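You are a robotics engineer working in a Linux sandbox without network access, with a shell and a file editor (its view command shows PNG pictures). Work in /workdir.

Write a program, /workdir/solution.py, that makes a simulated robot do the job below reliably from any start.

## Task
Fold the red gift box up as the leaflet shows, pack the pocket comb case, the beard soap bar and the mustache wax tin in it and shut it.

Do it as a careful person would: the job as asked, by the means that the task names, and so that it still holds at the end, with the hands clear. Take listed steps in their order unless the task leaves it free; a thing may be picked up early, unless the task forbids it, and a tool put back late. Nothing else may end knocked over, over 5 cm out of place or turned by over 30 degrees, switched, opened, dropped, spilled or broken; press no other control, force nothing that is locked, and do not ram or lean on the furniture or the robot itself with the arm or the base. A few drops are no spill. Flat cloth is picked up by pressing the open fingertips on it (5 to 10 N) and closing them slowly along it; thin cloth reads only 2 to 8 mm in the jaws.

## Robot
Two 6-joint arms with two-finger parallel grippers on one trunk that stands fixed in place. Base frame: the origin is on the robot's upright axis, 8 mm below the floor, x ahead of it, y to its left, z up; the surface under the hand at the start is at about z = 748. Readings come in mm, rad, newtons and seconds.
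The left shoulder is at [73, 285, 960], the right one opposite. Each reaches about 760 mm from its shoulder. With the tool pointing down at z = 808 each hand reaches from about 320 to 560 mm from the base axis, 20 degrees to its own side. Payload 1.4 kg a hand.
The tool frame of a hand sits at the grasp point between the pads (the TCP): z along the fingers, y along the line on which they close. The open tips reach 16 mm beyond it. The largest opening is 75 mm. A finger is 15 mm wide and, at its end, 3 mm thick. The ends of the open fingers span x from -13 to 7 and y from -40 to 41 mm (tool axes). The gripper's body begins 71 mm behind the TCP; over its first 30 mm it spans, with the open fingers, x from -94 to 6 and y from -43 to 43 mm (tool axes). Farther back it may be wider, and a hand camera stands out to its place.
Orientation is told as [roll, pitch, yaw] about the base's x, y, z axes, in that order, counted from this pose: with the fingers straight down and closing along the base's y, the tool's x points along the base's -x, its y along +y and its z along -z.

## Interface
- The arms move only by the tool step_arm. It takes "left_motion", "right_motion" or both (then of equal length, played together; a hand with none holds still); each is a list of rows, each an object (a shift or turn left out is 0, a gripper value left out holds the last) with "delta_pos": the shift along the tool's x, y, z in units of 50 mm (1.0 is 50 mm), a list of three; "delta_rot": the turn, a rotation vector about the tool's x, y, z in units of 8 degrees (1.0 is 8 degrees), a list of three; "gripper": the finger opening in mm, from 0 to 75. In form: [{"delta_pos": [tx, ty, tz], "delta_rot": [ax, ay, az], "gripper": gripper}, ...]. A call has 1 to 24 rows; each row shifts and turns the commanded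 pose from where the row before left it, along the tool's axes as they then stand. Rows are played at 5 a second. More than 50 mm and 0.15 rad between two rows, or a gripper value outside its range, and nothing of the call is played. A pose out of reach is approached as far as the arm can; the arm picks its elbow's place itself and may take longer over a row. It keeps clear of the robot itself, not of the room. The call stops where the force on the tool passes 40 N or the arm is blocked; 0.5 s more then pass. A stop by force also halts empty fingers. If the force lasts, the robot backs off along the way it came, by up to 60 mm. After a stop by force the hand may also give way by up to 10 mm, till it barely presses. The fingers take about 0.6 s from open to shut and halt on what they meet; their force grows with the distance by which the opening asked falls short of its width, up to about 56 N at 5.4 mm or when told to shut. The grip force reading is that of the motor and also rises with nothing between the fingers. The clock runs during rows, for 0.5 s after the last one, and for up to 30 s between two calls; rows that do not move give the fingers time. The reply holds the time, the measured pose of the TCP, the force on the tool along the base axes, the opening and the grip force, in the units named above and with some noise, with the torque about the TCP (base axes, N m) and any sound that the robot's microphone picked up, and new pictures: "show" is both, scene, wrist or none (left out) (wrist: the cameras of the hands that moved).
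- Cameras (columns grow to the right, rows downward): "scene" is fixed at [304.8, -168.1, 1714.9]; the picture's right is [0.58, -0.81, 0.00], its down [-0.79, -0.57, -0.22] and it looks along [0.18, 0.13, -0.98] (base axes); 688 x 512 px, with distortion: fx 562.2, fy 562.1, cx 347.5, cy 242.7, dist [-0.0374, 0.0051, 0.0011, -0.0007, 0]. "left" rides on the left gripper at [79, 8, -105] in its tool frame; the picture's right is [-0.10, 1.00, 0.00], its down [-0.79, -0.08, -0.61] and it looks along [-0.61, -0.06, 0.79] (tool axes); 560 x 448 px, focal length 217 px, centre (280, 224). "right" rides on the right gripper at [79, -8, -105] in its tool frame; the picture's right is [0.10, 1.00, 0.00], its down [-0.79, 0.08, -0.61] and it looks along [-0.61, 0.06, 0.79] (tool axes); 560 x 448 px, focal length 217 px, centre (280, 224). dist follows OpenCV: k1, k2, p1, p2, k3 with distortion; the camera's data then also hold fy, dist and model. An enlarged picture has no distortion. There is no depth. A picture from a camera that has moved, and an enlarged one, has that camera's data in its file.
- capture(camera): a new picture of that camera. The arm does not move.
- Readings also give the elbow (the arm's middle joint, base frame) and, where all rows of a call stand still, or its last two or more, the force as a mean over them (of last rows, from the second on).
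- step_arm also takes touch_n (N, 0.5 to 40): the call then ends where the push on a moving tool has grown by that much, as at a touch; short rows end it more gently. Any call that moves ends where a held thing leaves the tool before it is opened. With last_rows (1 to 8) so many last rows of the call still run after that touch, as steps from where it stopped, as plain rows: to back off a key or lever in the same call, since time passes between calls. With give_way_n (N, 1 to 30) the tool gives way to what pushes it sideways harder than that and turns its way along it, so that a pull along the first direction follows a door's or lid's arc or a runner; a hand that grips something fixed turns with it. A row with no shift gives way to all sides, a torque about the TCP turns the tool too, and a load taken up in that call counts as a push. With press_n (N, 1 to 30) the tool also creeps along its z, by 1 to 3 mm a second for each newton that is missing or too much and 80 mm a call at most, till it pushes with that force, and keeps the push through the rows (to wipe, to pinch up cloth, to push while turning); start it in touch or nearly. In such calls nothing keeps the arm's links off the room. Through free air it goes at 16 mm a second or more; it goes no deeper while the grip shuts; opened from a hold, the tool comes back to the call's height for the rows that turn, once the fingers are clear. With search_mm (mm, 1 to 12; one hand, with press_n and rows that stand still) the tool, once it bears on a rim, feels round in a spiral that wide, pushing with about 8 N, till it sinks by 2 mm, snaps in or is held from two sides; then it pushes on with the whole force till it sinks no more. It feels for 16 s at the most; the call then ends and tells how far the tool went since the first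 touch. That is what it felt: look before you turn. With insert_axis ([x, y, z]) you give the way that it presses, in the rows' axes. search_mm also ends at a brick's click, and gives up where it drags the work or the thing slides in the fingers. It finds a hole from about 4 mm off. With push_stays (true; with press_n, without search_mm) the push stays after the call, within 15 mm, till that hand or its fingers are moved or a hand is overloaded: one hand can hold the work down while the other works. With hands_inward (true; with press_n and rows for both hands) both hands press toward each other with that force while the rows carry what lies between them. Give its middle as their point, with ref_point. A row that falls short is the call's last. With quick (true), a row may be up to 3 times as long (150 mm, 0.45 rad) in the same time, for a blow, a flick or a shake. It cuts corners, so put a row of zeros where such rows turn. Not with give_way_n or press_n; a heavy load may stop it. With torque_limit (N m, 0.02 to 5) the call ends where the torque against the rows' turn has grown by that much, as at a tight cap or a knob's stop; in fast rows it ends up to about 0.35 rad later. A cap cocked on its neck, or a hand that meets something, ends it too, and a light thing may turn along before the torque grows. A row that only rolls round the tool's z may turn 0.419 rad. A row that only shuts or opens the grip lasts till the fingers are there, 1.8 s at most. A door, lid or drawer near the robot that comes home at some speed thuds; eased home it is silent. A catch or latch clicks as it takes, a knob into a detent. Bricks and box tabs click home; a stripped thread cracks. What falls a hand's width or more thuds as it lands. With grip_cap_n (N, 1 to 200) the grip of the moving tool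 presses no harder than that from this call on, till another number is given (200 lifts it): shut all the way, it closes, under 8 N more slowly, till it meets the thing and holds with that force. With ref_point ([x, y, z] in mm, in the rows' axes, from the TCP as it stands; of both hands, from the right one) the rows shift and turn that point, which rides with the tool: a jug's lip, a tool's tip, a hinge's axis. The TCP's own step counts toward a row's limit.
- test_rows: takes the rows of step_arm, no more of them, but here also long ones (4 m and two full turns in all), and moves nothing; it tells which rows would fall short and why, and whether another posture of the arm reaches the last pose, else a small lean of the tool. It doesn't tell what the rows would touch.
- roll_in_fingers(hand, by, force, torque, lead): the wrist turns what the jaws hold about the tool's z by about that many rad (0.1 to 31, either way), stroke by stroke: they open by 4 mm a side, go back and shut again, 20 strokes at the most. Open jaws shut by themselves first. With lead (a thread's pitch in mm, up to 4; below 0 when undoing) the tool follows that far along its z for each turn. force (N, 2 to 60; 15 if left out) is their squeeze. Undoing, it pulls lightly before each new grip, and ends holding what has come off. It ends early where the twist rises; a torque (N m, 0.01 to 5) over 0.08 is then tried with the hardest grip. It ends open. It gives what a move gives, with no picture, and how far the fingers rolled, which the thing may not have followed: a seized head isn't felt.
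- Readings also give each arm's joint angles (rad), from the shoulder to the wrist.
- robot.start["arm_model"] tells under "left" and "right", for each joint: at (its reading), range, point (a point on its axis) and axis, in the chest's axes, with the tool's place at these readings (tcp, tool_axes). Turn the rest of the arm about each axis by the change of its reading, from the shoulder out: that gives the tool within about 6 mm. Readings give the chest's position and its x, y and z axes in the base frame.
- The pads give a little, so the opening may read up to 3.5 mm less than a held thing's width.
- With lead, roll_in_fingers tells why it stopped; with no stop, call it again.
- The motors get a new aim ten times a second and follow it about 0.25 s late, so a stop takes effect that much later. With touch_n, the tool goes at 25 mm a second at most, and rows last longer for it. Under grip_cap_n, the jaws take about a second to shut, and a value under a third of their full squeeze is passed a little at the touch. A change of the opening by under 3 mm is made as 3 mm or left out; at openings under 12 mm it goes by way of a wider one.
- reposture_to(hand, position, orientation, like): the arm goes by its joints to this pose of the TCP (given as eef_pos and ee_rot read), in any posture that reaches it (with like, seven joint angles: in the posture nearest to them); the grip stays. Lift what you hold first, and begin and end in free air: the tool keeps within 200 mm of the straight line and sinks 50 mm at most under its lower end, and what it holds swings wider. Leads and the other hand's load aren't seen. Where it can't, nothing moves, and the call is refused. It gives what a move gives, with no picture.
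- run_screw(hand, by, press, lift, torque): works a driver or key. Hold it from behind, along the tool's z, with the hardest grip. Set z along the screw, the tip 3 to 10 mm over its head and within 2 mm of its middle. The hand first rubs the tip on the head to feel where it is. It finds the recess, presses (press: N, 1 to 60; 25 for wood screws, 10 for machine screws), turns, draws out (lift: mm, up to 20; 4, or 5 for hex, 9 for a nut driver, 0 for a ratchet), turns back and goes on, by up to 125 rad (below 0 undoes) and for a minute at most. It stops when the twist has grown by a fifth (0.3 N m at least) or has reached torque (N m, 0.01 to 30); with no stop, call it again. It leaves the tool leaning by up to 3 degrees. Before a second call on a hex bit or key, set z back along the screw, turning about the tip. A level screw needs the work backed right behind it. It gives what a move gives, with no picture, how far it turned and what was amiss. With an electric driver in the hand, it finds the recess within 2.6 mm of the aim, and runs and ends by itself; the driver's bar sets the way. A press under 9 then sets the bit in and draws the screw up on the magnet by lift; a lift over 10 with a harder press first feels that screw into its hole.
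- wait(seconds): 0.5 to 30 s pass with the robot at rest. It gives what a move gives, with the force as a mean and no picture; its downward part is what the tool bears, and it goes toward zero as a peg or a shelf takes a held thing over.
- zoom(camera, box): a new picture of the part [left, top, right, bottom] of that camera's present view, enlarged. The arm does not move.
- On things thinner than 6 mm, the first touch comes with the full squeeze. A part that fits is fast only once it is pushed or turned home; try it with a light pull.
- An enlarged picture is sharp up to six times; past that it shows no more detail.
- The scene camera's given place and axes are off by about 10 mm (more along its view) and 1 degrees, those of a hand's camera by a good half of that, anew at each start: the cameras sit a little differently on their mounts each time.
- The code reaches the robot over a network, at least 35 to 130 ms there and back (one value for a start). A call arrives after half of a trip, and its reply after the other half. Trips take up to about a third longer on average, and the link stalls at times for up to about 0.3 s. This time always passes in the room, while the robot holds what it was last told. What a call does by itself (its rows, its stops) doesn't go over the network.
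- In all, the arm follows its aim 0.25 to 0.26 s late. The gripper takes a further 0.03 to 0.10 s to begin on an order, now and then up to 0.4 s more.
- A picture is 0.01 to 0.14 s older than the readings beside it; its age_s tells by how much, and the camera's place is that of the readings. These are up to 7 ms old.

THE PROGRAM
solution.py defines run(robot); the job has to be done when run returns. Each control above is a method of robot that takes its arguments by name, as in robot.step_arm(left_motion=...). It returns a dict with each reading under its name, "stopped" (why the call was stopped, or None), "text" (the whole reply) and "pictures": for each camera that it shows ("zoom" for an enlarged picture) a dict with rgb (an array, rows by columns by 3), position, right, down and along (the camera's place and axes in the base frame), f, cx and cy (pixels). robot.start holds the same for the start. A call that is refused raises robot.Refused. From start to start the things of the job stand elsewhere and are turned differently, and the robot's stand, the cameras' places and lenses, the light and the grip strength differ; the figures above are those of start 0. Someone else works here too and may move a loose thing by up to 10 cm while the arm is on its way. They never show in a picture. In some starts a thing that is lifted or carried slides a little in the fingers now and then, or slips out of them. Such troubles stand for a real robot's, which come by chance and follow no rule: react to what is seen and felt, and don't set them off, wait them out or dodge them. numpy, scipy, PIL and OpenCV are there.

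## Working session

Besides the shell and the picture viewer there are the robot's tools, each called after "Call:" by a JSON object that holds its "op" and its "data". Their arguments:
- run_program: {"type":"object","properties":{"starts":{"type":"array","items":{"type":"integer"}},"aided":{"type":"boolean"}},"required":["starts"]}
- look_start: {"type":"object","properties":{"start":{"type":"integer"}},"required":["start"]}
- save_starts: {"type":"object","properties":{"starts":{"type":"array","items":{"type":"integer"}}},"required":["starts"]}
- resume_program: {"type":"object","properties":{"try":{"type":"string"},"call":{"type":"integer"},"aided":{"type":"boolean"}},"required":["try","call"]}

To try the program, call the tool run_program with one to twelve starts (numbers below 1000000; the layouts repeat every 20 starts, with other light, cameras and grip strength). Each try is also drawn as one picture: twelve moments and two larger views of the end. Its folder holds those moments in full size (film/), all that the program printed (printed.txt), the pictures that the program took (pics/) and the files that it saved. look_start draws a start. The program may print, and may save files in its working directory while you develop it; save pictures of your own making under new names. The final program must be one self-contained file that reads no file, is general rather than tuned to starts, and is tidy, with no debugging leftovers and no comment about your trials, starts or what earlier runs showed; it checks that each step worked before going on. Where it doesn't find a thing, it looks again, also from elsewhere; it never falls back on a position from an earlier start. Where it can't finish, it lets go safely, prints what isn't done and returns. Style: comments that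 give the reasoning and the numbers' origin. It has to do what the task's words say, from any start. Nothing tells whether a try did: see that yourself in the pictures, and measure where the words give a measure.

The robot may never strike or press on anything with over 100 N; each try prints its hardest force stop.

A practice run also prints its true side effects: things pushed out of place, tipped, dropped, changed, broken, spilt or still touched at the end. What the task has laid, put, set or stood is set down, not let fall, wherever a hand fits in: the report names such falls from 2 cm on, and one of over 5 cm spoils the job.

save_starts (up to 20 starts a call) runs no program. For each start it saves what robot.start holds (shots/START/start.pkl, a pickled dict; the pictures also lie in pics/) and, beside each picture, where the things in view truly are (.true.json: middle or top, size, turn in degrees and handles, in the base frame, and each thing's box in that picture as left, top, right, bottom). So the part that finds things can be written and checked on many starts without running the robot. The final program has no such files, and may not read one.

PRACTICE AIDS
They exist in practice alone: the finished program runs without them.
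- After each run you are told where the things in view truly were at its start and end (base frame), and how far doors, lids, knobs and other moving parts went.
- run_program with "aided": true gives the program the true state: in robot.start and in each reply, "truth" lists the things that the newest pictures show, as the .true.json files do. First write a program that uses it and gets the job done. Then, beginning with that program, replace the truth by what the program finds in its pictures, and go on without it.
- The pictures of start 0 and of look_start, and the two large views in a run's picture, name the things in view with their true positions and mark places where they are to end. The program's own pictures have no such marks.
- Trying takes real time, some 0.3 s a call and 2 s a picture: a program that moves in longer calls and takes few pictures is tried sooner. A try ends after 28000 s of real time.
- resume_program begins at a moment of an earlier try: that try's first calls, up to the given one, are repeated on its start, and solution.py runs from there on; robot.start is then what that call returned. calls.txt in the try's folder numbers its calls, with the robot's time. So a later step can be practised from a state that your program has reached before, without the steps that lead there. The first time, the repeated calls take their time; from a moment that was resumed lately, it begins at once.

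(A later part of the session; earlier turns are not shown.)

```bash
cd /workdir/dev; cat see.py; cat dry.py viz.py
```

```text
from scipy.optimize import least_squares
inv=np.linalg.inv
HALF=[(10.8,-113.4),(86,-113.4),(86,-112),(112.4,-110.2),(137.4,-96.2),(137.4,-62),(133.5,-58),(133.5,-56.7),(146.4,-56.7),(146.4,-53.7),(206.8,-50.7),(206.8,-40),(208,-39),(208,-20),(206.8,-19),(206.8,19),(208,20),(208,39),(206.8,40),(206.8,50.7),(146.4,53.7),(146.4,56.7),(133.5,56.7),(133.5,58),(137.4,62),(137.4,96.3),(112.5,110.3),(86,112.1),(86.6,116.8),(95.9,120.9),(104.2,127.1),(113,136.6),(121.5,148.5),(129.5,162.1),(129.5,201),(80,218.6),(80,223.7),(75.7,223.7),(75.8,253.5),(74.1,261.9),(69.2,269.2),(62.2,273.9),(53.8,275.6)]
OUTLINE=np.array(both(HALF))
def edge_points(poly,step=4):
    P=[];N=[]
    for a,b in zip(poly[:-1],poly[1:]):
        L=np.linalg.norm(b-a)
        if L<8 or abs(a[0])==208: continue
        d=(b-a)/L
        for t in np.linspace(2,L-2,max(2,int(L/step))): P.append(np.r_[a+d*t,0]);N.append([d[1],-d[0],0])
    return np.array(P),np.array(N)
EDGE,NORMAL=edge_points(OUTLINE)
def given(pic):
    u,_,vt=np.linalg.svd(np.c_[pic['right'],pic['down'],pic['along']]); return pose(u@vt,pic['position'])
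def flat(x,y,z,yaw): return pose(rd([0,0,1],yaw),(x,y,z))
class View:
    def __init__(s,pic,T):
        s.T=T; s.f=pic['f']; s.c=np.array([pic['cx'],pic['cy']])-.5; s.rgb=cv2.GaussianBlur(pic['rgb'].astype('f'),(0,0),.7)
    def project(s,X,T=None):
        T=s.T if T is None else T; d=(X-T[:3,3])@T[:3,:3]
        return s.c+s.f*d[...,:2]/np.maximum(d[...,2:],1)
    def colour(s,uv):
        uv=np.clip(uv,-9,9999).astype('f'); return cv2.remap(s.rgb,uv[...,0],uv[...,1],cv2.INTER_LINEAR)
    def plan(s,xs,ys,z):
        return s.colour(s.project(np.stack(np.meshgrid(xs,ys,[z]),-1)[:,:,0]))
def is_red(c): return (c[...,0]>1.7*c[...,1])&(c[...,0]>35)
def spot_blank(view,zs,yaws,near,reach):
    xs,ys=[c+np.arange(-reach-300,reach+301,5.) for c in near[:2]]; best=(-1e9,None)
    for z in zs:
        c=view.plan(xs,ys,z); red=is_red(c)
        if not red.any(): continue
        vote=red-1.*(~red&(c[...,1]>.8*np.median(c[red,0])))
        for yaw in yaws:
            m=np.zeros((121,121),'f'); cv2.fillPoly(m,[np.int32(np.round(OUTLINE@rd([0,0,1],yaw)[:2,:2].T/5+60))],1)
            _,sc,_,(i,j)=cv2.minMaxLoc(cv2.matchTemplate(vote.astype('f'),2*m-cv2.dilate(m,np.ones((7,7))),cv2.TM_CCORR))
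            if sc>best[0]: best=(sc,flat(xs[i+60],ys[j+60],z,yaw))
    return best
def find_edges(view,uv,n,reach):
    s=np.arange(-reach-3,reach+3.01,.5); V=view.colour(uv[:,None]+n[:,None]*s[None,:,None]); a=V[:,:-10];b=V[:,10:]; G=V[...,1]
    ok=is_red(a)&(b[...,0]<1.45*b[...,1])&(b[...,1]>.7*a[...,0])
    sc=(G[:,6:-4]-G[:,4:-6])*ok/(1+(s[5:-5]/reach)**2); k=sc.argmax(1)
    d=np.maximum(np.diff(G[np.arange(len(k))[:,None],k[:,None]+np.arange(11)],axis=1),0)**2
    return uv+n*(s[k]+.38+(d*(np.arange(10)*.5+.25)).sum(1)/(d.sum(1)+1e-6))[:,None],sc.max(1)>4
def image_normals(view,X,out,along):
    uv=view.project(X); n=view.project(X+out)-uv; t=view.project(X+along)-uv
    t/=np.linalg.norm(t,axis=1)[:,None]+1e-9; n-=t*(n*t).sum(1)[:,None]
    return uv,n/(np.linalg.norm(n,axis=1)[:,None]+1e-9)
def nudge(T,x): return T@pose(rotv(np.radians(x[3:])),x[:3])
def locate_camera(view,B,reaches=(25,20,14,8,4,3)):
    for reach in reaches:
        S=EDGE.copy(); S[:,2]=np.where(((app(inv(B),view.T[:3,3])-EDGE)*NORMAL).sum(1)>0,0,1.6); X=app(B,S)
        uv,n=image_normals(view,X,NORMAL@B[:3,:3].T,np.cross([0,0,1],NORMAL)@B[:3,:3].T)
        m,g=find_edges(view,uv,n,reach)
        if g.sum()<50: return None
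        r=least_squares(lambda x:np.r_[((view.project(X[g],nudge(view.T,x))-m[g])*n[g]).sum(1),x*.01*reach],np.zeros(6),loss='cauchy',f_scale=reach/6); view.T=nudge(view.T,r.x)
    e=np.abs(r.fun[:-6]); view.q=(int(g.sum()),round(np.median(e),2),round((e<.7).mean(),2))
    return inv(r.jac.T@r.jac)*.5**2 if (e<.7).mean()>.8 else None
def scene_view(x,c=None,r=None):
    sc=x.sc; H,W=sc['rgb'].shape[:2]; box=[0,0,W,H]
    if c is not None:
        d=app(inv(x.fix@given(sc)),c); u,v=sc['f']*d[:2]/d[2]+[sc['cx'],sc['cy']]; h=min(H/2,sc['f']*r/d[2]); w=h*W/H
        u=np.clip(u,w,W-w); v=np.clip(v,h,H-h); box=[int(u-w),int(v-h),int(u+w),int(v+h)]
    r=x.robot.zoom(camera='scene',box=box); x.r={**x.r,**r}; x.calls+=1; pic=r['pictures']['zoom']; x.log('scene',pic)
    return View(pic,x.fix@given(pic))
def park(x,hands=HANDS,at=(250,450)):
    x.go(swing=True,**{h:pose(DOWN,(at[0],at[1]*(1 if h=='left' else -1),965)) for h in hands})
def survey(x):
    v=scene_view(x); sc,B=spot_blank(v,[740],range(-180,180,5),(380,-40),200)
    v=scene_view(x,app(B,(0,60,0)),265); T0=v.T; ok=locate_camera(v,B) is not None
    A=T0@inv(v.T)@B; x.B=flat(*A[:3,3],np.degrees(np.arctan2(A[1,0],A[0,0]))); x.fix=x.B@inv(A)@x.fix
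    print('survey',sc,v.q,x.B[:3,3],np.degrees(logr(x.fix[:3,:3]))); return ok
POSES=[((150,0,150),(270,8,0)),((140,20,140),(330,15,330)),((150,-30,140),(225,15,320)),((140,30,130),(20,20,0)),
 ((150,80,75),(270,22,290)),((110,60,75),(270,60,352)),((120,30,70),(245,60,335)),((90,20,65),(300,45,330)),((90,-60,60),(360,25,350)),((90,30,60),(360,45,330)),((170,0,60),(360,42,360)),((120,30,60),(360,32,300)),((120,20,60),(270,36,290)),((190,10,60),(270,8,320))]
from scipy.spatial import cKDTree
def red_rim(view,n=260):
    """points where the largest red patch meets the table, with their outward normals (pixels)"""
    red=cv2.morphologyEx(is_red(view.rgb).astype('u1'),cv2.MORPH_CLOSE,np.ones((3,3)))
    cs=cv2.findContours(red,cv2.RETR_EXTERNAL,cv2.CHAIN_APPROX_NONE)[0]
    if not cs: return np.zeros((0,2)),np.zeros((0,2))
    c=max(cs,key=cv2.contourArea)[:,0].astype(float); t=np.roll(c,-4,0)-np.roll(c,4,0); k=slice(0,None,max(3,len(c)//n))
    nr=(t[:,::-1]*[-1,1]/(np.linalg.norm(t,axis=1)[:,None]+1e-9))[k]; m,g=find_edges(view,c[k],nr,2)
    return m[g],nr[g]
def on_plane(view,uv,T,z=0):
    d=np.c_[(uv-view.c)/view.f,np.ones(len(uv))]@T[:3,:3].T
    return T[:3,3]+d*((z-T[2,3])/np.minimum(d[:,2],-.02))[:,None]
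PRIOR=np.array([1,1,1,4,4,4,6,6,6,1,1,1,25,25,15,1.5,1.5])
class Calibration:
    def __init__(s,arm,B,M): s.arm=arm; s.B=B; s.M=M; s.p=np.zeros(17); s.shots=[]
    def unpack(s,p):
        p0=s.arm.ch.pt[0]
        return np.radians(p[:6]),pose(rotv(np.radians(np.r_[p[15:17],0])),p[12:15]+p0)@pose(None,-p0),nudge(s.M,p[6:12])
    def cameras(s,p):
        o,b,m=s.unpack(p); return [b@s.arm.ch.fk(q+o)@TIP@m for q,*_ in s.shots]
    def add(s,q,pic):
        v=View(pic,None); s.shots.append((q,v,*red_rim(v)))
    def rough(s,scales):
        for sc in scales:
            tree=cKDTree(np.c_[EDGE,NORMAL*(10+2*sc)]); pairs=[]
            for T,(q,v,uv,n) in zip(s.cameras(s.p),s.shots):
                T=inv(s.B)@T; X=on_plane(v,uv,T,1); t=on_plane(v,uv+n[:,::-1]*[1,-1],T,1)-X; N=np.cross(t,[0,0,1]); N/=np.linalg.norm(N,axis=1)[:,None]+1e-9
                d,j=tree.query(np.c_[X,N*(10+2*sc)]); g=d<10+4*sc; px=np.abs(((on_plane(v,uv+n,T,1)-X)*N).sum(1))
                pairs.append((v,uv[g],EDGE[j[g]],NORMAL[j[g]],sc*(.5+.5*px[g])))
            def res(p): return np.concatenate([((on_plane(v,uv,inv(s.B)@T,1)-E)*N).sum(1)/w for T,(v,uv,E,N,w) in zip(s.cameras(p),pairs)])
            r=res(s.p); J=np.array([(res(s.p+e*1e-3)-r)/1e-3 for e in np.eye(17)]).T; w=.3/(1+r**2)
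            s.p=s.p-np.linalg.solve(J.T*w@J+np.diag(PRIOR**-2.),J.T@(w*r)+s.p/PRIOR**2)
        s.arm.off,s.arm.base,s.arm.mount=s.unpack(s.p)
        return (np.abs(r)<1).sum()/sum(len(t[2]) for t in s.shots)
    def fine(s):
        W=[]
        for T,(q,v,*_) in zip(s.cameras(s.p),s.shots):
            v.T=T; cov=locate_camera(v,s.B,(6,4,3)); W.append(np.zeros((6,6)) if cov is None else inv(np.linalg.cholesky(cov+np.diag([.4,.4,.4,.1,.1,.1])**2)))
        def res(p):
            D=[inv(t[1].T)@T for T,t in zip(s.cameras(p),s.shots)]
            return np.r_[np.ravel([w@np.r_[d[:3,3],np.degrees(logr(d[:3,:3]))] for w,d in zip(W,D)]),p/PRIOR]
        r=least_squares(res,s.p,loss='soft_l1',f_scale=2); s.p=r.x; s.arm.off,s.arm.base,s.arm.mount=s.unpack(s.p); s.cov=inv(r.jac.T@r.jac)
        return sum(w.any() for w in W),np.sqrt(np.mean(r.fun[:-17]**2))
def calibrate(x):
    c=app(x.B,(0,50,0)); F=flat(360,.6*c[1],c[2],-90); C={}
    for i,(p,o) in enumerate(POSES):
        x.go(swing=True,**{h:F@pose(mir(k,ori(*o)),np.multiply(p,(k,1,1))) for h,k in zip(HANDS,(-1,1))},learn=True)
        x.play({h:[] for h in HANDS},show='wrist')
        for h,a in x.arm.items():
            pic=x.r['pictures'][h]; x.log(h,pic)
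            if i==0: C[h]=Calibration(a,x.B,inv(read_pose(x.r,h)@TIP)@given(pic))
            C[h].add(a.q+a.dq(a.q,a.way)-a.off,pic)
            if i==3: print(h,C[h].rough([40,40,30,30,20,20,14,10,7,5,3,2,2]))
    for h in HANDS: print(h,C[h].rough([10,7,5,3,2,2]),C[h].fine(),C[h].p)
    S=pose(None,np.mean([a.ch.pt[0]-app(a.base,a.ch.pt[0]) for a in x.arm.values()],0))
    x.B=S@x.B; x.fix=S@x.fix
    for a in x.arm.values(): a.base=S@a.base
# dry run of ../solution.py (experiments): checks reach, body and arm gaps, renders tagged steps
import sys,os,viz
from kin import *
os.makedirs('/tmp/dry',exist_ok=True); os.chdir('/tmp/dry')
G={'__name__':'sol'}; exec(open('/workdir/solution.py').read(),G)
G['print']=lambda *a:None
X=G['X']; Rig=G['Rig']; ims=[]; want=sys.argv[1:]
def parts(s,h,q,g):
    a=s.arm[h]; T=a.tip(q); qt=q+a.dq(q,a.way)
    return viz.hand(T,g,h)+[viz.app(a.base,P) for P in viz.links(h,qt)]
def bodygap(ps):
    P=np.vstack(ps[:-2]); return np.hypot(np.maximum(P[:,0]-130,0),np.maximum(P[:,2]-830,0)).min()-42
def play(s,paths,grip={},free=(),**kw):
    n=max([len(p) for p in paths.values()]+[1]); gap=(999,);body=999;low=999;flo=999;mg=(999,)
    for k in range(n):
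        for h,p in paths.items():
            a=s.arm[h]
            if p: a.goal,a.force,a.g=p[min(k,len(p)-1)]; a.q=a.goal
            m=np.degrees(np.minimum(a.q-a.ch.lim[:,0],a.ch.lim[:,1]-a.q)); mg=min(mg,(round(m.min()),h[0]+str(m.argmin()+1)))
        for h in grip: s.arm[h].g=grip[h]
        if k%3==2 or k==n-1:
            pp={h:parts(s,h,a.q,a.g) for h,a in s.arm.items()}
            gap=min(gap,viz.mind(pp['left'],pp['right'])); body=min(body,*[bodygap(p) for p in pp.values()])
            fl=min(min(P[:,2].min() for P in p)-s.B[2,3] for h,p in pp.items() if h in paths and s.arm[h].force[2]>-1) if any(s.arm[h].force[2]>-1 for h in paths) else 99; flo=min(flo,fl)
            low=min(low,*[min(P[:,2].min() for P in p[6:])-s.B[2,3] for p in pp.values()])
    s.info=f'rows {n} joint {mg} gap {gap} body {body:.0f} low {low:.0f} tip {flo:.0f}'; s.pp=pp
    if gap[0]<15 or body<10 or low<10 or mg[0]<4 or flo<4: print('   WARN',s.info)
    return True
def state(s,tag=''):
    ang=getattr(s,'ang',{}); pn=viz.panels(s.B,ang); hit=[]
    for h in s.pp:
        for n,P in pn.items():
            d=viz.mind(s.pp[h],[P])
            if d[0]<9 and n!='base': hit.append(f'{h[0]}{d[1]}:{n}={d[0]:.0f}')
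    print(tag,s.info,*hit)
    if tag.strip() in want:
        objs=[(P,(60,60,230) if 'ear' not in n and 'wing' not in n else (60,150,250)) for n,P in pn.items()]+[(P,(200,130,90) if h=='left' else (110,190,110)) for h in s.pp for P in s.pp[h]]
        im=np.hstack([viz.render(objs,viz.app(s.B,[0,20,70]),*v,sc=1.1,W=420,H=330) for v in eval(os.environ.get('V','((200,25),(180,89))'))]); viz.cv2.putText(im,tag,(5,15),0,.5,(0,0,0)); ims.append(im)
Rig.play=play; Rig.settle=lambda *a,**k:None; X.state=state; X.snap=X.save=lambda *a,**k:None
X.wait=lambda s,t,tag=None:None
G['hz']=G['hzp']=G['look']=lambda *a,**k:None
G['angs']=lambda x:{}
def drag(x,goal,*a,**k):
    d0(x,goal,*a,**k,n=1); x.B=pose(rotv([0,0,np.radians(goal[2])]),[goal[0],goal[1],x.B[2,3]])
d0=G.get('drag'); G['drag']=drag
class R: start=viz.ST
try: G['run'](R)
finally:
    if ims: viz.show(ims)
import sys,pickle,cv2
sys.path.insert(0,'/workdir/dev')
from kin import *
from scipy.spatial import ConvexHull
for f in ('arm','x','box'): exec(open(f'/workdir/dev/{f}.py').read())
del print
ST=pickle.load(open('/workdir/shots/2/start.pkl','rb'))
ARM={h:Arm(h,ST) for h in HANDS}
SEC=[(0,-7,7,0,3),(30,-33,7,1.2,10),(57,-57,7,2.5,21),(73,-90,7,3,29),(87,-93,7,3,29)]
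def cyl(a,b,r):
    d=unit(b-a);e=unit(np.cross(d,[.3,.5,.81]));f=np.cross(d,e)
    return np.array([p+r*(e*np.cos(t)+f*np.sin(t)) for p in (a,b) for t in np.arange(10)*np.pi/5])
def bx(lo,hi): return np.array([[x,y,z] for x in (lo[0],hi[0]) for y in (lo[1],hi[1]) for z in (lo[2],hi[2])],float)
def hand(T,g,h):
    H=[]
    for s in (1,-1):
        for A in zip(SEC,SEC[1:]): H.append(np.array([[x,s*(g/2+y),-d] for d,x0,x1,y0,y1 in A for x in (x0,x1) for y in (y0,y1)],float))
    s=1 if h=='left' else -1
    H+=[bx((-93,-43,-108),(7,43,-87)),cyl(np.array([-43,0,-102.]),np.array([-43,0,-160.]),29),bx((-20,s*8-5,-132),(80,s*8+5,-122)),bx((75,s*9-12,-143),(102,s*9+12,-115))]
    return [app(T,p) for p in H]
def links(h,q):
    T,J,P=ARM[h].ch.fk(q,True);A=J[3:].T; w=app(T,[-44,0,-167.]); d=unit(P[4]-w)
    return [cyl(w-d*32,w+d*85,31),cyl(P[3]-A[3]*38,P[3]+A[3]*38,33),cyl(P[3],w+d*45,28),cyl(P[2],P[3],30),cyl(P[1],P[2],35)]
def panels(B,ang):
    F=fold(ang); return {n:app(B@F[n],[(u,v,z) for u,v in PANELS[n][3] for z in (0,2)]) for n in PANELS}
def dist(A,Bp):
    x=A[0]-Bp[0]
    for _ in range(60):
        s=A[np.argmin(A@x)]-Bp[np.argmax(Bp@x)]; d=x-s; gap=x@d
        if gap<1e-2*np.linalg.norm(x)*10 or x@x<.25: break
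        x=x-min(1,gap/(d@d))*d
    return np.linalg.norm(x)
def mind(As,Bs):
    c=lambda P:(P.mean(0),np.linalg.norm(P-P.mean(0),axis=1).max())
    ca=[c(a) for a in As];cb=[c(b) for b in Bs];best=(1e9,)
    for l,i,j in sorted((np.linalg.norm(a[0]-b[0])-a[1]-b[1],i,j) for i,a in enumerate(ca) for j,b in enumerate(cb)):
        if l>best[0]: break
        best=min(best,(round(float(dist(As[i],Bs[j])),1),i,j))
    return best
def render(objs,c,az,el,sc=1.3,W=520,H=420):
    az,el=np.radians([az,el]); e=np.array([np.cos(az)*np.cos(el),np.sin(az)*np.cos(el),np.sin(el)]); r=np.array([-np.sin(az),np.cos(az),0]); u=np.cross(e,r)
    im=np.full((H,W,3),225,np.uint8);Z=np.full((H,W),-1e9); yy,xx=np.mgrid[:H,:W]
    for P,col in objs:
        Q=np.c_[W/2+sc*(P-c)@r,H/2-sc*(P-c)@u,sc*(P-c)@e]; hl=ConvexHull(Q,qhull_options='QJ')
        for t,n in zip(hl.simplices,hl.equations):
            if n[2]<.02: continue
            x0,y0=np.clip(Q[t,:2].min(0).astype(int),0,[W,H]);x1,y1=np.clip(Q[t,:2].max(0).astype(int)+2,0,[W,H])
            if x1<=x0 or y1<=y0: continue
            m=np.zeros((y1-y0,x1-x0),np.uint8);cv2.fillConvexPoly(m,np.round(Q[t,:2]-[x0,y0]).astype(np.int32),1); sl=np.s_[y0:y1,x0:x1]
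            z=np.clip(-(n[0]*xx[sl]+n[1]*yy[sl]+n[3])/n[2],Q[t,2].min(),Q[t,2].max());m=(m>0)&(z>Z[sl]);Z[sl][m]=z[m]
            im[sl][m]=np.array(col)*(.6+.4*(n[:3]@unit([.4,-.6,.7])))
    return im
def scene(B,ang,name='',views=((200,25),(180,89)),**hs):
    objs=[(P,(60,60,230) if 'ear' not in n and 'wing' not in n else (60,150,250)) for n,P in panels(B,ang).items()];parts={};txt=name
    for h,(T,g) in hs.items():
        a=ARM[h]; T=B@T; q,e=a.ch.ik(T@np.linalg.inv(TIP),a.ch.q0*[1,1,1,1,1,0]); parts[h]=hand(T,g,h)+links(h,q)
        objs+=[(P,(200,130,90) if h=='left' else (110,190,110)) for P in parts[h]]
        mg=np.minimum(q-a.ch.lim[:,0],a.ch.lim[:,1]-q)
        txt+=f' | {h[0]} ik{e:.0f} j{mg.argmin()+1}:{np.degrees(mg.min()):.0f} low{min(P[:,2].min() for P in parts[h][1:4]+parts[h][5:])-B[2,3]:.0f} body{mind(parts[h][:-2],[bx((-150,-450,600),(130,450,830))])[0]-42:.0f}'
    if len(parts)==2: txt+=f' gap{mind(parts["left"],parts["right"])}'
    print(txt)
    im=np.hstack([render(objs,app(B,[0,20,70]),*v) for v in views]) if views else None
    if views: cv2.putText(im,name,(5,15),0,.5,(0,0,0))
    return im
def show(ims,c=2):
    while len(ims)%c: ims.append(ims[0]*0)
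    cv2.imwrite('/workdir/v/a.png',np.vstack([np.hstack(ims[i:i+c]) for i in range(0,len(ims),c)]))
def BB(x,y,yaw=-90): return pose(rotv([0,0,np.radians(yaw)]),[x,y,740])
```

```bash
cd /workdir/dev; cat fast.py srch.py lv.py lay.py fine.py wr.py mont.py; ls ../runs/070_start2 ../runs/070_start2/*/ | head -80; ls ../start0/pics
```

```text
from srch import *
from scipy.spatial import ConvexHull
from functools import lru_cache
def eqs(P):
    return np.unique(np.round(ConvexHull(P).equations,4),axis=0)
@lru_cache(None)
def heq(g,h): return [eqs(P) for P in hand(np.eye(4),g,h)+[cyl(np.array([-44,0,-135.]),np.array([-44,0,-200.]),40)]]
def samp(poly):
    P=np.array(poly,float); out=[np.linspace(a,b,int(np.linalg.norm(b-a)/5)+2) for a,b in zip(P,np.roll(P,-1,0))]
    G=np.mgrid[P[:,0].min():P[:,0].max():7,P[:,1].min():P[:,1].max():7].reshape(2,-1).T
    out.append(G[[cv2.pointPolygonTest(P.astype('f'),tuple(p),False)>0 for p in G]]); o=np.vstack(out); return np.c_[o,np.ones(len(o))]
SP={n:samp(PANELS[n][3]) for n in PANELS}
def clear(h,T,g,ang,skip=(),tipskip=()):
    F=fold(ang); Ti=np.linalg.inv(T); best=(99,'')
    for n in PANELS:
        if n in skip or n=='base' or F[n][2,2]>.995 and abs(F[n][2,3])<3: continue
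        X_=app(Ti@F[n],SP[n])
        for i,E in enumerate(heq(g,h)):
            if n in tipskip and i in (0,4): continue
            best=min(best,(round(float((X_@E[:,:3].T+E[:,3]).max(1).min()-1),1),f'{i}:{n}'))
    return best
def opt(f,x0,sig,n=25,pop=16,seed=0):
    rs=np.random.RandomState(seed); x0=np.array(x0,float); b=f(x0); sig=np.array(sig,float)
    with mp.Pool() as p:
        for i in range(n):
            C=[np.round(x0+sig*rs.randn(len(x0))*(rs.rand(len(x0))<.5)*(1-.7*i/n)) for _ in range(pop)]
            for c,r in zip(C,p.map(f,C)):
                if r[0]>b[0]: x0,b=c,r
    print(x0.astype(int).tolist(),round(b[0],1)); [print('  ',l) for l in b[1]]
def soft(v): return -np.log(np.exp(-np.array(v)/3).sum())*3
def full(h,T,g,ang,skip=(),tipskip=(),B=B0):
    P,d=parts(h,T,g,B); cl=clear(h,T,g,ang,skip,tipskip); F=fold(ang)
    for i in (12,13,14):
        a,b=P[i][:10].mean(0),P[i][10:].mean(0); r=np.linalg.norm(P[i][0]-a); L=np.linalg.norm(b-a); e=(b-a)/L
        for n in ('lid','tuck','left wing','right wing'):
            X_=app(B@F[n],SP[n])-a; t=X_@e; rr=np.linalg.norm(X_-t[:,None]*e,axis=1)-r; tt=np.abs(t-L/2)-L/2
            cl=min(cl,(round(float(np.where((rr>0)&(tt>0),np.hypot(rr,tt),np.maximum(rr,tt)).min()),1),f'{i}:{n}'))
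    return P,d,cl
from viz import *
exec(open('/workdir/dev/prim.py').read())
import itertools,multiprocessing as mp
B0=BB(385,0)
def parts(h,T,g,B=B0):
    a=ARM[h]; T=B@T; q,e=a.ch.ik(T@np.linalg.inv(TIP),a.ch.q0*[1,1,1,1,1,0])
    m=np.degrees(np.minimum(q-a.ch.lim[:,0],a.ch.lim[:,1]-q)); P=hand(T,g,h)+links(h,q); V=np.vstack(P[:-2])
    return P,dict(jm=m.min() if e<1 else -9,body=np.hypot(np.maximum(V[:,0]-130,0),np.maximum(V[:,2]-830,0)).min()-42,low=min(p[:,2].min() for p in P[6:])-B[2,3])
def ev(h,Ts,g,others,angs_,skip=(),k0=0):
    o=dict(jm=999,body=999,low=999,gap=999,card=999);w=''
    for T in Ts:
        P,d=parts(h,T,g)
        for k in d: o[k]=min(o[k],d[k])
        if o['jm']<5 or o['low']<5: return -99,o,''
        for Q in others: o['gap']=min(o['gap'],mind(P,Q)[0])
        for an in angs_:
            pn={n:p for n,p in panels(B0,an).items() if n not in skip and p[:,2].max()>B0[2,3]+5}
            m=mind(P[k0:3]+P[3+k0:],list(pn.values()))
            if m[0]<o['card']: o['card']=m[0]; w=f'{m[1]}:{list(pn)[m[2]]}'
    return min(o['jm']*2,o['body'],o['low'],o['gap'],o['card']*1.5),o,w
def best(f,cands,n=6):
    cands=list(cands)
    with mp.Pool() as p: R=p.starmap(f,cands)
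    for c,r in sorted(zip(cands,R),key=lambda t:-t[1][0])[:n]: print(c,{k:int(v) for k,v in r[1].items()},r[2])
# load logged views
import pickle,cv2,sys,numpy as np,builtins,os
sys.path.insert(0,'/workdir/dev')
from kin import *
for f in ('arm','x','box','see'): exec(open(f'/workdir/dev/{f}.py').read())
print=builtins.print
def views(run):
    f=open(f'/workdir/runs/{run}/views.pkl','rb');D=[]
    while True:
        try:
            c=pickle.load(f); c['pic']['rgb']=cv2.imdecode(c['pic']['rgb'],1); D.append(c)
        except EOFError: return D
def sheet(ims,c,w=None,name='a'):
    if w: ims=[cv2.resize(i,(w,int(w*.8)),interpolation=cv2.INTER_AREA) for i in ims]
    while len(ims)%c: ims.append(ims[0]*0)
    cv2.imwrite(f'/workdir/v/{name}.png',np.vstack([np.hstack(ims[i:i+c]) for i in range(0,len(ims),c)])[...,::-1])
exec(open('/workdir/dev/lv.py').read())
import json,glob
ims=[]
for st in range(20):
    T={}
    for f in glob.glob(f'../shots/{st}/pics/*.true.json'):
        d=json.load(open(f)); 
        for t in (d if isinstance(d,list) else d.get('things',d)): T[t['name']]=t
    if st==0: print([ (k,v) for k,v in T.items() if not k.startswith('red gift box ')])
    im=np.full((270,400,3),235,'u1'); px=lambda P:np.int32(np.c_[200-np.array(P)[:,1]/2.8-25,290-np.array(P)[:,0]/2.8])
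    b=T['red gift box']; B=flat(*b['centre'][:2],0,b['yaw']); cv2.fillPoly(im,[px(app(B,np.c_[OUTLINE,0*OUTLINE[:,0]]))],(200,60,60))
    for n,(l,w),c in (('pocket comb case',(105,34),(180,140,60)),('beard soap bar',(72,46),(40,130,60)),('mustache wax tin',(46,46),(0,0,0))):
        if n in T: t=T[n]; cv2.fillPoly(im,[px(app(flat(*t['centre'],t['yaw']),[(l/2,w/2,0),(-l/2,w/2,0),(-l/2,-w/2,0),(l/2,-w/2,0)]))],c)
    for xx in (200,400,600): cv2.polylines(im,[px([(xx,-700),(xx,700)])],0,(160,160,160))
    for yy in (-285,0,285): cv2.polylines(im,[px([(0,yy),(900,yy)])],0,(160,160,160))
    cv2.putText(im,f"{st} {int(b['centre'][0])},{int(b['centre'][1])} {b['yaw']:.0f}",(4,16),0,.55,(0,0,0)); im[:,-2:]=0; im[-2:]=0; ims.append(im)
sheet(ims,4)
import pickle,sys,glob
d=sorted(glob.glob('/workdir/runs/*'))[-1] if sys.argv[1]=='-' else glob.glob('/workdir/runs/'+sys.argv[1]+'*')[0]
f=open(d+'/jl.pkl','rb')
while True:
    try: c,j,t=pickle.load(f)
    except EOFError: break
    A={a['name'][13:]:a.get('now') for a in t}; print(c,[A.get(n) for n in sys.argv[2:]],end=' ; ')
# wr.py files... : wrist pictures, upright, cropped round the fingertips
import sys,cv2,numpy as np,os
W=int(os.environ.get('W',110)); ims=[]
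for f in sys.argv[1:]:
    im=cv2.imread(f)[::-1,::-1]; c=(280,240); im=im[c[1]-int(W*.8):c[1]+int(W*.8),c[0]-W:c[0]+W]
    im=cv2.resize(im,(520,416),interpolation=cv2.INTER_CUBIC); im=(255*(im/255.)**.6).astype('u1'); cv2.putText(im,os.path.basename(f),(3,14),0,.5,(0,255,255)); ims.append(im)
while len(ims)%3 and len(ims)>3: ims.append(ims[0]*0)
cv2.imwrite('/workdir/v/a.png',np.vstack([np.hstack(ims[i:i+3]) for i in range(0,len(ims),3)]))
import sys
from PIL import Image, ImageDraw
import os
# usage: mont.py cols width files...
c=int(sys.argv[1]); w=int(sys.argv[2]); fs=sys.argv[3:]
h=int(w*0.78)
M=Image.new('RGB',(c*w,h*((len(fs)+c-1)//c)))
for i,f in enumerate(fs):
    im=Image.open(f).convert('RGB'); s=min(w/im.width,h/im.height); im=im.resize((int(im.width*s),int(im.height*s)),Image.LANCZOS)
    g=float(os.environ.get('G',1))
    if g!=1: im=im.point(lambda v:int(255*(v/255)**g))
    ImageDraw.Draw(im).text((3,3),os.path.basename(f)[:-4],fill=(255,255,0))
    M.paste(im,((i%c)*w,(i//c)*h))
M.save('/workdir/v/a.png')
../runs/070_start2:
a.pkl
calls.txt
film
film.png
jl.pkl
o.txt
pics
printed.txt
solution.py

../runs/070_start2/film/:
00_408s.png
01_423s.png
02_431s.png
03_432s.png
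04_434s.png
05_437s.png
06_438s.png
07_442s.png
08_443s.png
09_445s.png
10_448s.png
11_449s.png

../runs/070_start2/pics/:
289_right.json
289_right.png
289_scene.json
289_scene.png
295_scene.json
295_scene.png
296_right.json
296_right.png
296_scene.json
296_scene.png
297_right.json
297_right.png
297_scene.json
297_scene.png
298_right.json
298_right.png
298_scene.json
298_scene.png
299_left.json
299_left.png
299_right.json
299_right.png
299_scene.json
299_scene.png
300_right.json
300_right.png
300_scene.json
300_scene.png
301_left.json
301_left.png
301_right.json
301_right.png
301_scene.json
301_scene.png
302_right.json
302_right.png
302_scene.json
302_scene.png
303_right.json
303_right.png
303_scene.json
303_scene.png
304_right.json
304_right.png
304_scene.json
304_scene.png
305_right.json
305_right.png
305_scene.json
305_scene.png
306_right.json
306_right.png
306_scene.json
306_scene.png
000_left.json
000_left.png
000_right.json
000_right.png
000_scene.json
000_scene.png
```

View /workdir/start0/pics/000_scene.png

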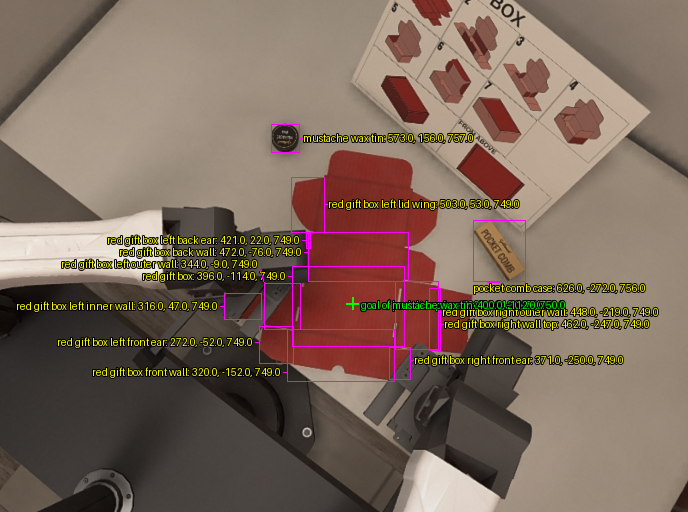

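View /workdir/runs/070_start2/film.png

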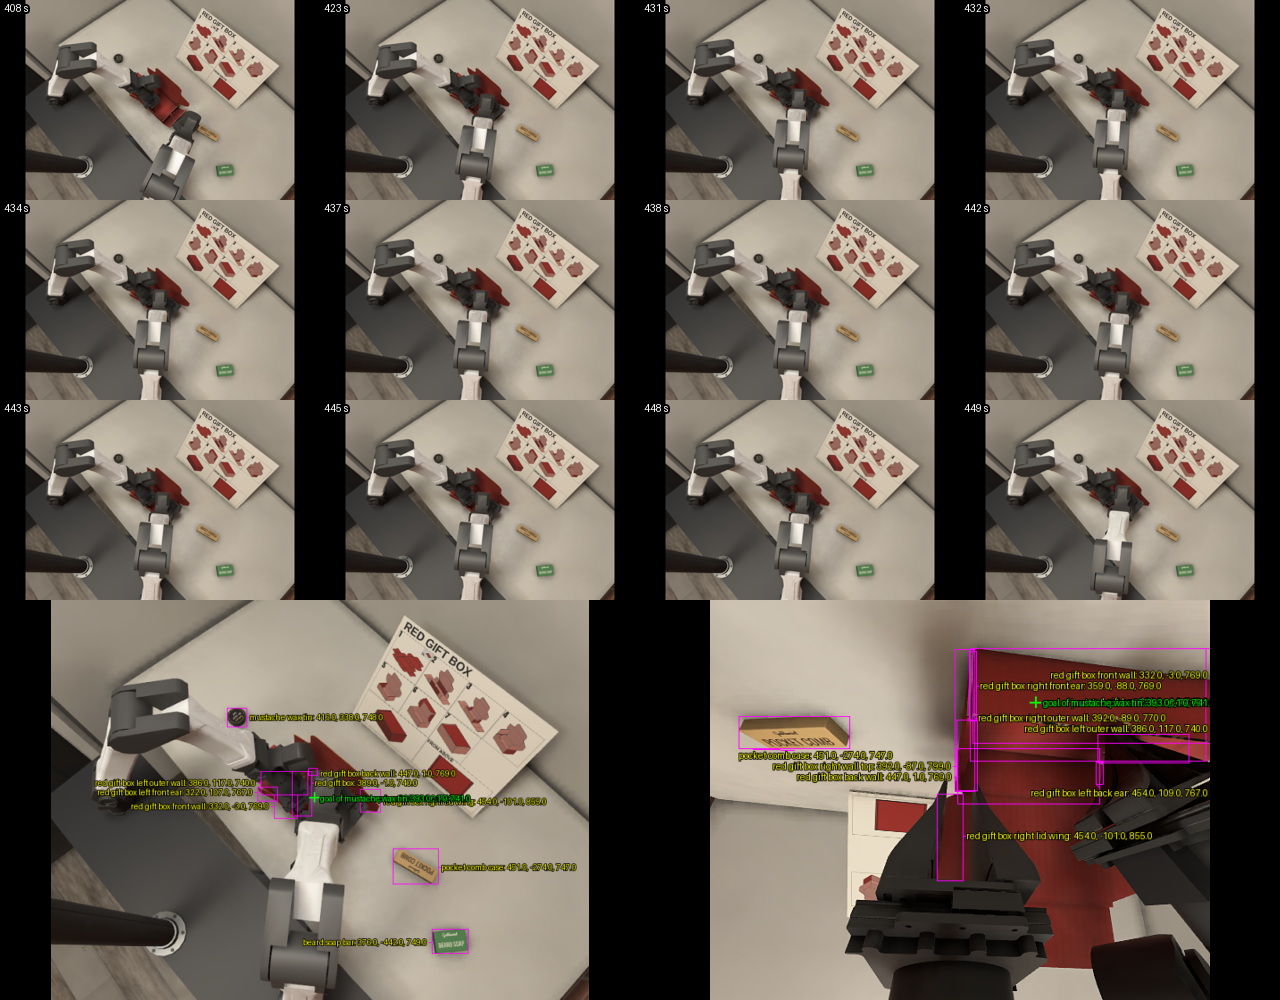

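```bash
cd /workdir; cat runs/070_start2/o.txt; for r in 028 030 041 044 049 050 053 054 056 069; do echo "== $r"; d=$(ls -d runs/${r}_*| head -1); awk '/^def run\(robot\)/{f=1} f' $d/solution.py | tail -12; done
```

```text
240 f R[80.2 -2.4 16.6] g17 F[ 5 -2  2] box[0 0 1] y-89 t0 Lbe=-25 Lfe=-15 Rbe=93 Rfe=93 Riw=86 Rlg=-2 Row=90 Rwt=82 bw=87 fw=87
241 f R[79.4 -3.  16.8] g20 F[-1  1  0] box[0 0 1] y-89 t0 Lbe=-25 Lfe=-15 Rbe=92 Rfe=92 Riw=80 Rlg=-2 Row=90 Rwt=87 bw=87 fw=87
  !! 242 ['stopped in row 5 (right hand): the held thing left the tool; the commanded pose is now the measured one']
243 f R[80.3 -3.6 17. ] g15 F[0 1 3] box[0 0 1] y-89 t0 Lbe=-25 Lfe=-15 Rbe=93 Rfe=93 Riw=93 Row=90 Rwt=78 bw=87 fw=87
  !! 244 ['stopped in row 4 (right hand): the held thing left the tool; the commanded pose is now the measured one']
245 f R[83.1 -2.5 16.7] g9 F[ 1  0 -1] box[-1  0  1] y-88 t0 Lbe=-25 Lfe=-15 Rbe=91 Rfe=91 Riw=106 Row=90 Rwt=72 bw=87 fw=87
246 sq R[84.2 -2.  17.3] g6 F[-1  2  0] box[-1  0  1] y-88 t0 Lbe=-25 Lfe=-15 Rbe=90 Rfe=90 Riw=111 Row=90 Rwt=69 bw=87 fw=87
247 c2 R[84.4 -1.9 17.2] g6 F[-1  1  1] box[-1  0  1] y-88 t0 Lbe=-25 Lfe=-15 Rbe=90 Rfe=90 Riw=110 Row=90 Rwt=70 bw=87 fw=87
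248 dn R[83.5 -3.  15.6] g6 F[ 0 -1  5] box[-1  0  1] y-88 t0 Lbe=-25 Lfe=-15 Rbe=90 Rfe=90 Riw=104 Row=90 Rwt=76 bw=87 fw=87
249 dn R[83.5 -3.  14.1] g6 F[ 0 -3  8] box[-1  0  1] y-88 t0 Lbe=-25 Lfe=-15 Rbe=90 Rfe=90 Riw=94 Row=90 Rwt=86 bw=87 fw=87
250 dn R[83.5 -2.6 11.6] g6 F[ 0 -1  7] box[-1  0  1] y-88 t0 Lbe=-25 Lfe=-15 Rbe=90 Rfe=90 Riw=93 Row=90 Rwt=88 bw=87 fw=87
251 open R[86.5 -5.4 11.3] g20 F[ 0  0 -1] box[-1  0  1] y-88 t0 Lbe=-25 Lfe=-15 Rbe=90 Rfe=90 Riw=92 Row=90 Rwt=87 bw=87 fw=87
252 up R[85.9 -6.5 83.6] g20 F[ 0  0 -1] box[-1  0  1] y-88 t0 Lbe=-25 Lfe=-15 Rbe=90 Rfe=90 Riw=92 Rlg=-2 Row=90 Rwt=87 bw=87 fw=87
saved a 252
== 028
        off=(6,-20,0); R=O(lean,rock,-4); R2=O(l2,r2,-4+8*(r2>rock)); D=3; o=[]; Bi=np.linalg.inv(x.B)
        Q=lambda u,z,F=(0,0,0),R=R:W([u,180,z],R,F,40,off)
        def note(): o.extend([app(Bi@a.tip(),off)[::2],'%.0f'%angs(x).get('right lid wing',-9)])
        x.go(right=[Q(138,20),Q(133.5,6)],free=True)
        x.go(step=4,right=[Q(132.5,0,(0,0,-D))]*2+[Q(129.5,0,(-N-.6*D,0,-D))]*2+[Q(129.5,0,(-N,0,-D))]); note()
        x.go(step=3,right=[Q(129.5,0,(-N,0,0)),Q(129,9,(-N,0,0))]); note()
        x.go(step=3,right=[Q(128,12,(-N,0,0),R2)]); note()
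        x.go(step=3,right=[Q(124,21,(-N*.8,0,0),R2)]); note()
        x.go(step=3,right=[Q(114,25,(-N*.5,0,0),R2)]); note()
        print(lean,rock,N,l2,r2,'|',*o)
        x.go(right=[Q(140,20,R=R2),Q(140,50),Q(112,50),Q(122,2,(0,0,-3))]); x.wait(15); x.go(right=Q(125,20)); trueB(x)
    x.state()
== 030
    x.save('c')
    look(x); drag(x,(385,0,-90),(170,-10))
    x.go(swing=True,right=A(80,220)[0]); hold(x,'left',(-65,-35),RL,10,True)
    x.go('in',right=[A(58,180),A(58)])
    x.save('d')
    x.go('t108',step=15,right=[A(65),A(80),A(95),A(108,D=1.5)],kw=dict(show='scene'))
    x.go('leave',left=[W([-65,-35,3],RL),W([-80,-35,20],RL),W([-190,-35,25],RL)])
    for t in (125,145,168):
        x.go('t%d'%t,step=15,right=[A(t-10,85,D=1.5),A(t,85,D=1.5)])
    x.wait(10,'held'); x.snap('c')
    x.go('rel',step=15,right=[A(t,90) for t in (150,135,120,105,90)]+[A(90,180)])
    x.snap('d'); x.state(); x.save('e')
== 041
    x=X.load(robot,'/workdir/runs/030_start2/a.pkl'); P=x.P; W=x.W; S=dict(show='both'); x.ang={}
    raise_back(x); lift(x,'left',30,(-60,0)); x.go(right=P([220,100,110],O(70,-5)))
    look(x); drag(x,(385,0,-90),(170,-10)); x.save('a')
    x.go(right=P([170,-60,70],ori(340,20,350)))
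    hold(x,'left',(-28,22),ori(180,42,180),17,True,44); look(x)
    pop(x,'right','front wall',(50,-113.4),270,-1,57.4,N=10)
    pop(x,'right','front wall',(50,-113.4),270,-1,57.4,N=6,ws=(15,30,45,60),again=True); x.ang['front']=30
    x.go(right=P([80,-100,90],OE(270,-1,6,-20)))
    hold(x,'left',(-182,0),ori(180,40,180),16,g=70); look(x); x.state(); x.save('b')
    over_back(x); look(x); x.ang['back']=angs(x).get('back wall',92); iron(x); x.go(swing=True,right=P([150,-90,80],ori(0,20,0))); look(x)
    over_front(x); x.go(right=P([190,-90,80],ori(340,40,0))); look(x); x.state(); x.save('c')
    ears(x,'right'); x.snap('e'); x.state(); x.save('d')
== 044
def run(robot):
    x=X.load(robot,'/workdir/runs/041_start2/a.pkl'); P=x.P; W=x.W; S=dict(show='both')
    x.go(right=P([170,-60,70],ori(340,20,350)))
    hold(x,'left',(-28,22),ori(180,42,180),17,True,44); look(x)
    pop(x,'right','front wall',(50,-113.4),270,-1,57.4,N=10)
    pop(x,'right','front wall',(50,-113.4),270,-1,57.4,N=6,ws=(15,30,45,60,70),again=True); x.ang['front']=30
    x.go(right=P([80,-100,90],OE(270,-1,6,-20)))
    hold(x,'left',(-20,30),ori(180,42,180),14,g=10); look(x); x.state(); x.save('a')
    over_front(x,angs(x).get('front wall',28)); x.go(right=P([150,-40,110],ori(340,30,0)))
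    lift(x,'left',25,(-40,-20)); hold(x,'left',(-178,0),ori(180,40,180),16,g=70); look(x); x.state(); x.save('b')
    over_back(x); look(x); iron(x); look(x); x.state(); x.save('c')
    ears(x,'right'); x.snap('e'); x.state(); x.save('d')
== 049
def run(robot):
    x=X.load(robot,'/workdir/runs/044_start2/a.pkl'); P=x.P
    x.go(right=P([150,-40,110],ori(340,30,0)))
    lift(x,'left',25,(-40,-20)); hold(x,'left',(-178,0),ori(180,40,180),16,g=70); look(x); x.state()
    over_back(x); look(x); iron(x); x.go(swing=True,right=P([150,-90,80],ori(0,20,0))); look(x); x.state(); x.save('a')
    over_front(x,angs(x).get('front wall',24)); x.go(right=P([200,-60,90],ori(340,40,0))); look(x); x.state(); x.save('b')
    ear(x,'right','back'); x.go(right=P([200,-40,70],ori(320,45,350))); look(x); ear(x,'right','front'); x.snap('e'); x.state(); x.save('c')
== 050
def run(robot):
    x=X.load(robot,'/workdir/runs/049_start2/b.pkl'); P=x.P
    ear(x,'right','back'); x.go(right=P([200,-40,70],ori(320,45,350))); look(x); x.save('a'); ear(x,'right','front'); x.go(right=P([230,-60,70],ori(340,30,350))); look(x); x.state(); x.save('b')
== 053
def run(robot):
    x=X.load(robot,'/workdir/runs/050_start2/a.pkl'); P=x.P; RH=ori(171,28,198)
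    fear(x,'right'); x.go(right=P([230,-60,70],ori(340,30,350))); look(x); x.state(); x.save('a')
    if angs(x).get('right front ear',90)<80: return
    lift(x,'left',80); x.go(left=P([-31,-7,75],RH),grip=dict(left=0)); hold(x,'left',(-31,-7),RH,12); look(x); x.state()
    pop(x,'right','right inner wall',(206.8,0),0,1,58,ws=(10,20,40))
    pop(x,'right','right inner wall',(206.8,0),0,1,58,N=4,ws=(20,40,60,80),again=True); x.save('b')
    side(x,'right',pops=False); x.save('c')
== 054
def run(robot):
    x=X.load(robot,'/workdir/runs/053_start2/a.pkl'); P=x.P; RH=ori(171,28,198)
    lift(x,'left',80); x.go(left=P([-31,-7,75],RH),grip=dict(left=0)); hold(x,'left',(-31,-7),RH,12); look(x); x.state()
    side(x,'right'); x.save('c')
== 056
def run(robot):
    x=X.load(robot,'/workdir/runs/054_start2/b.pkl')
    side2(x,'right'); x.save('a')
== 069
def run(robot):
    x=X.load(robot,'/workdir/runs/056_start2/b.pkl')
    side2(x,'right',first=False); x.save('a')
```

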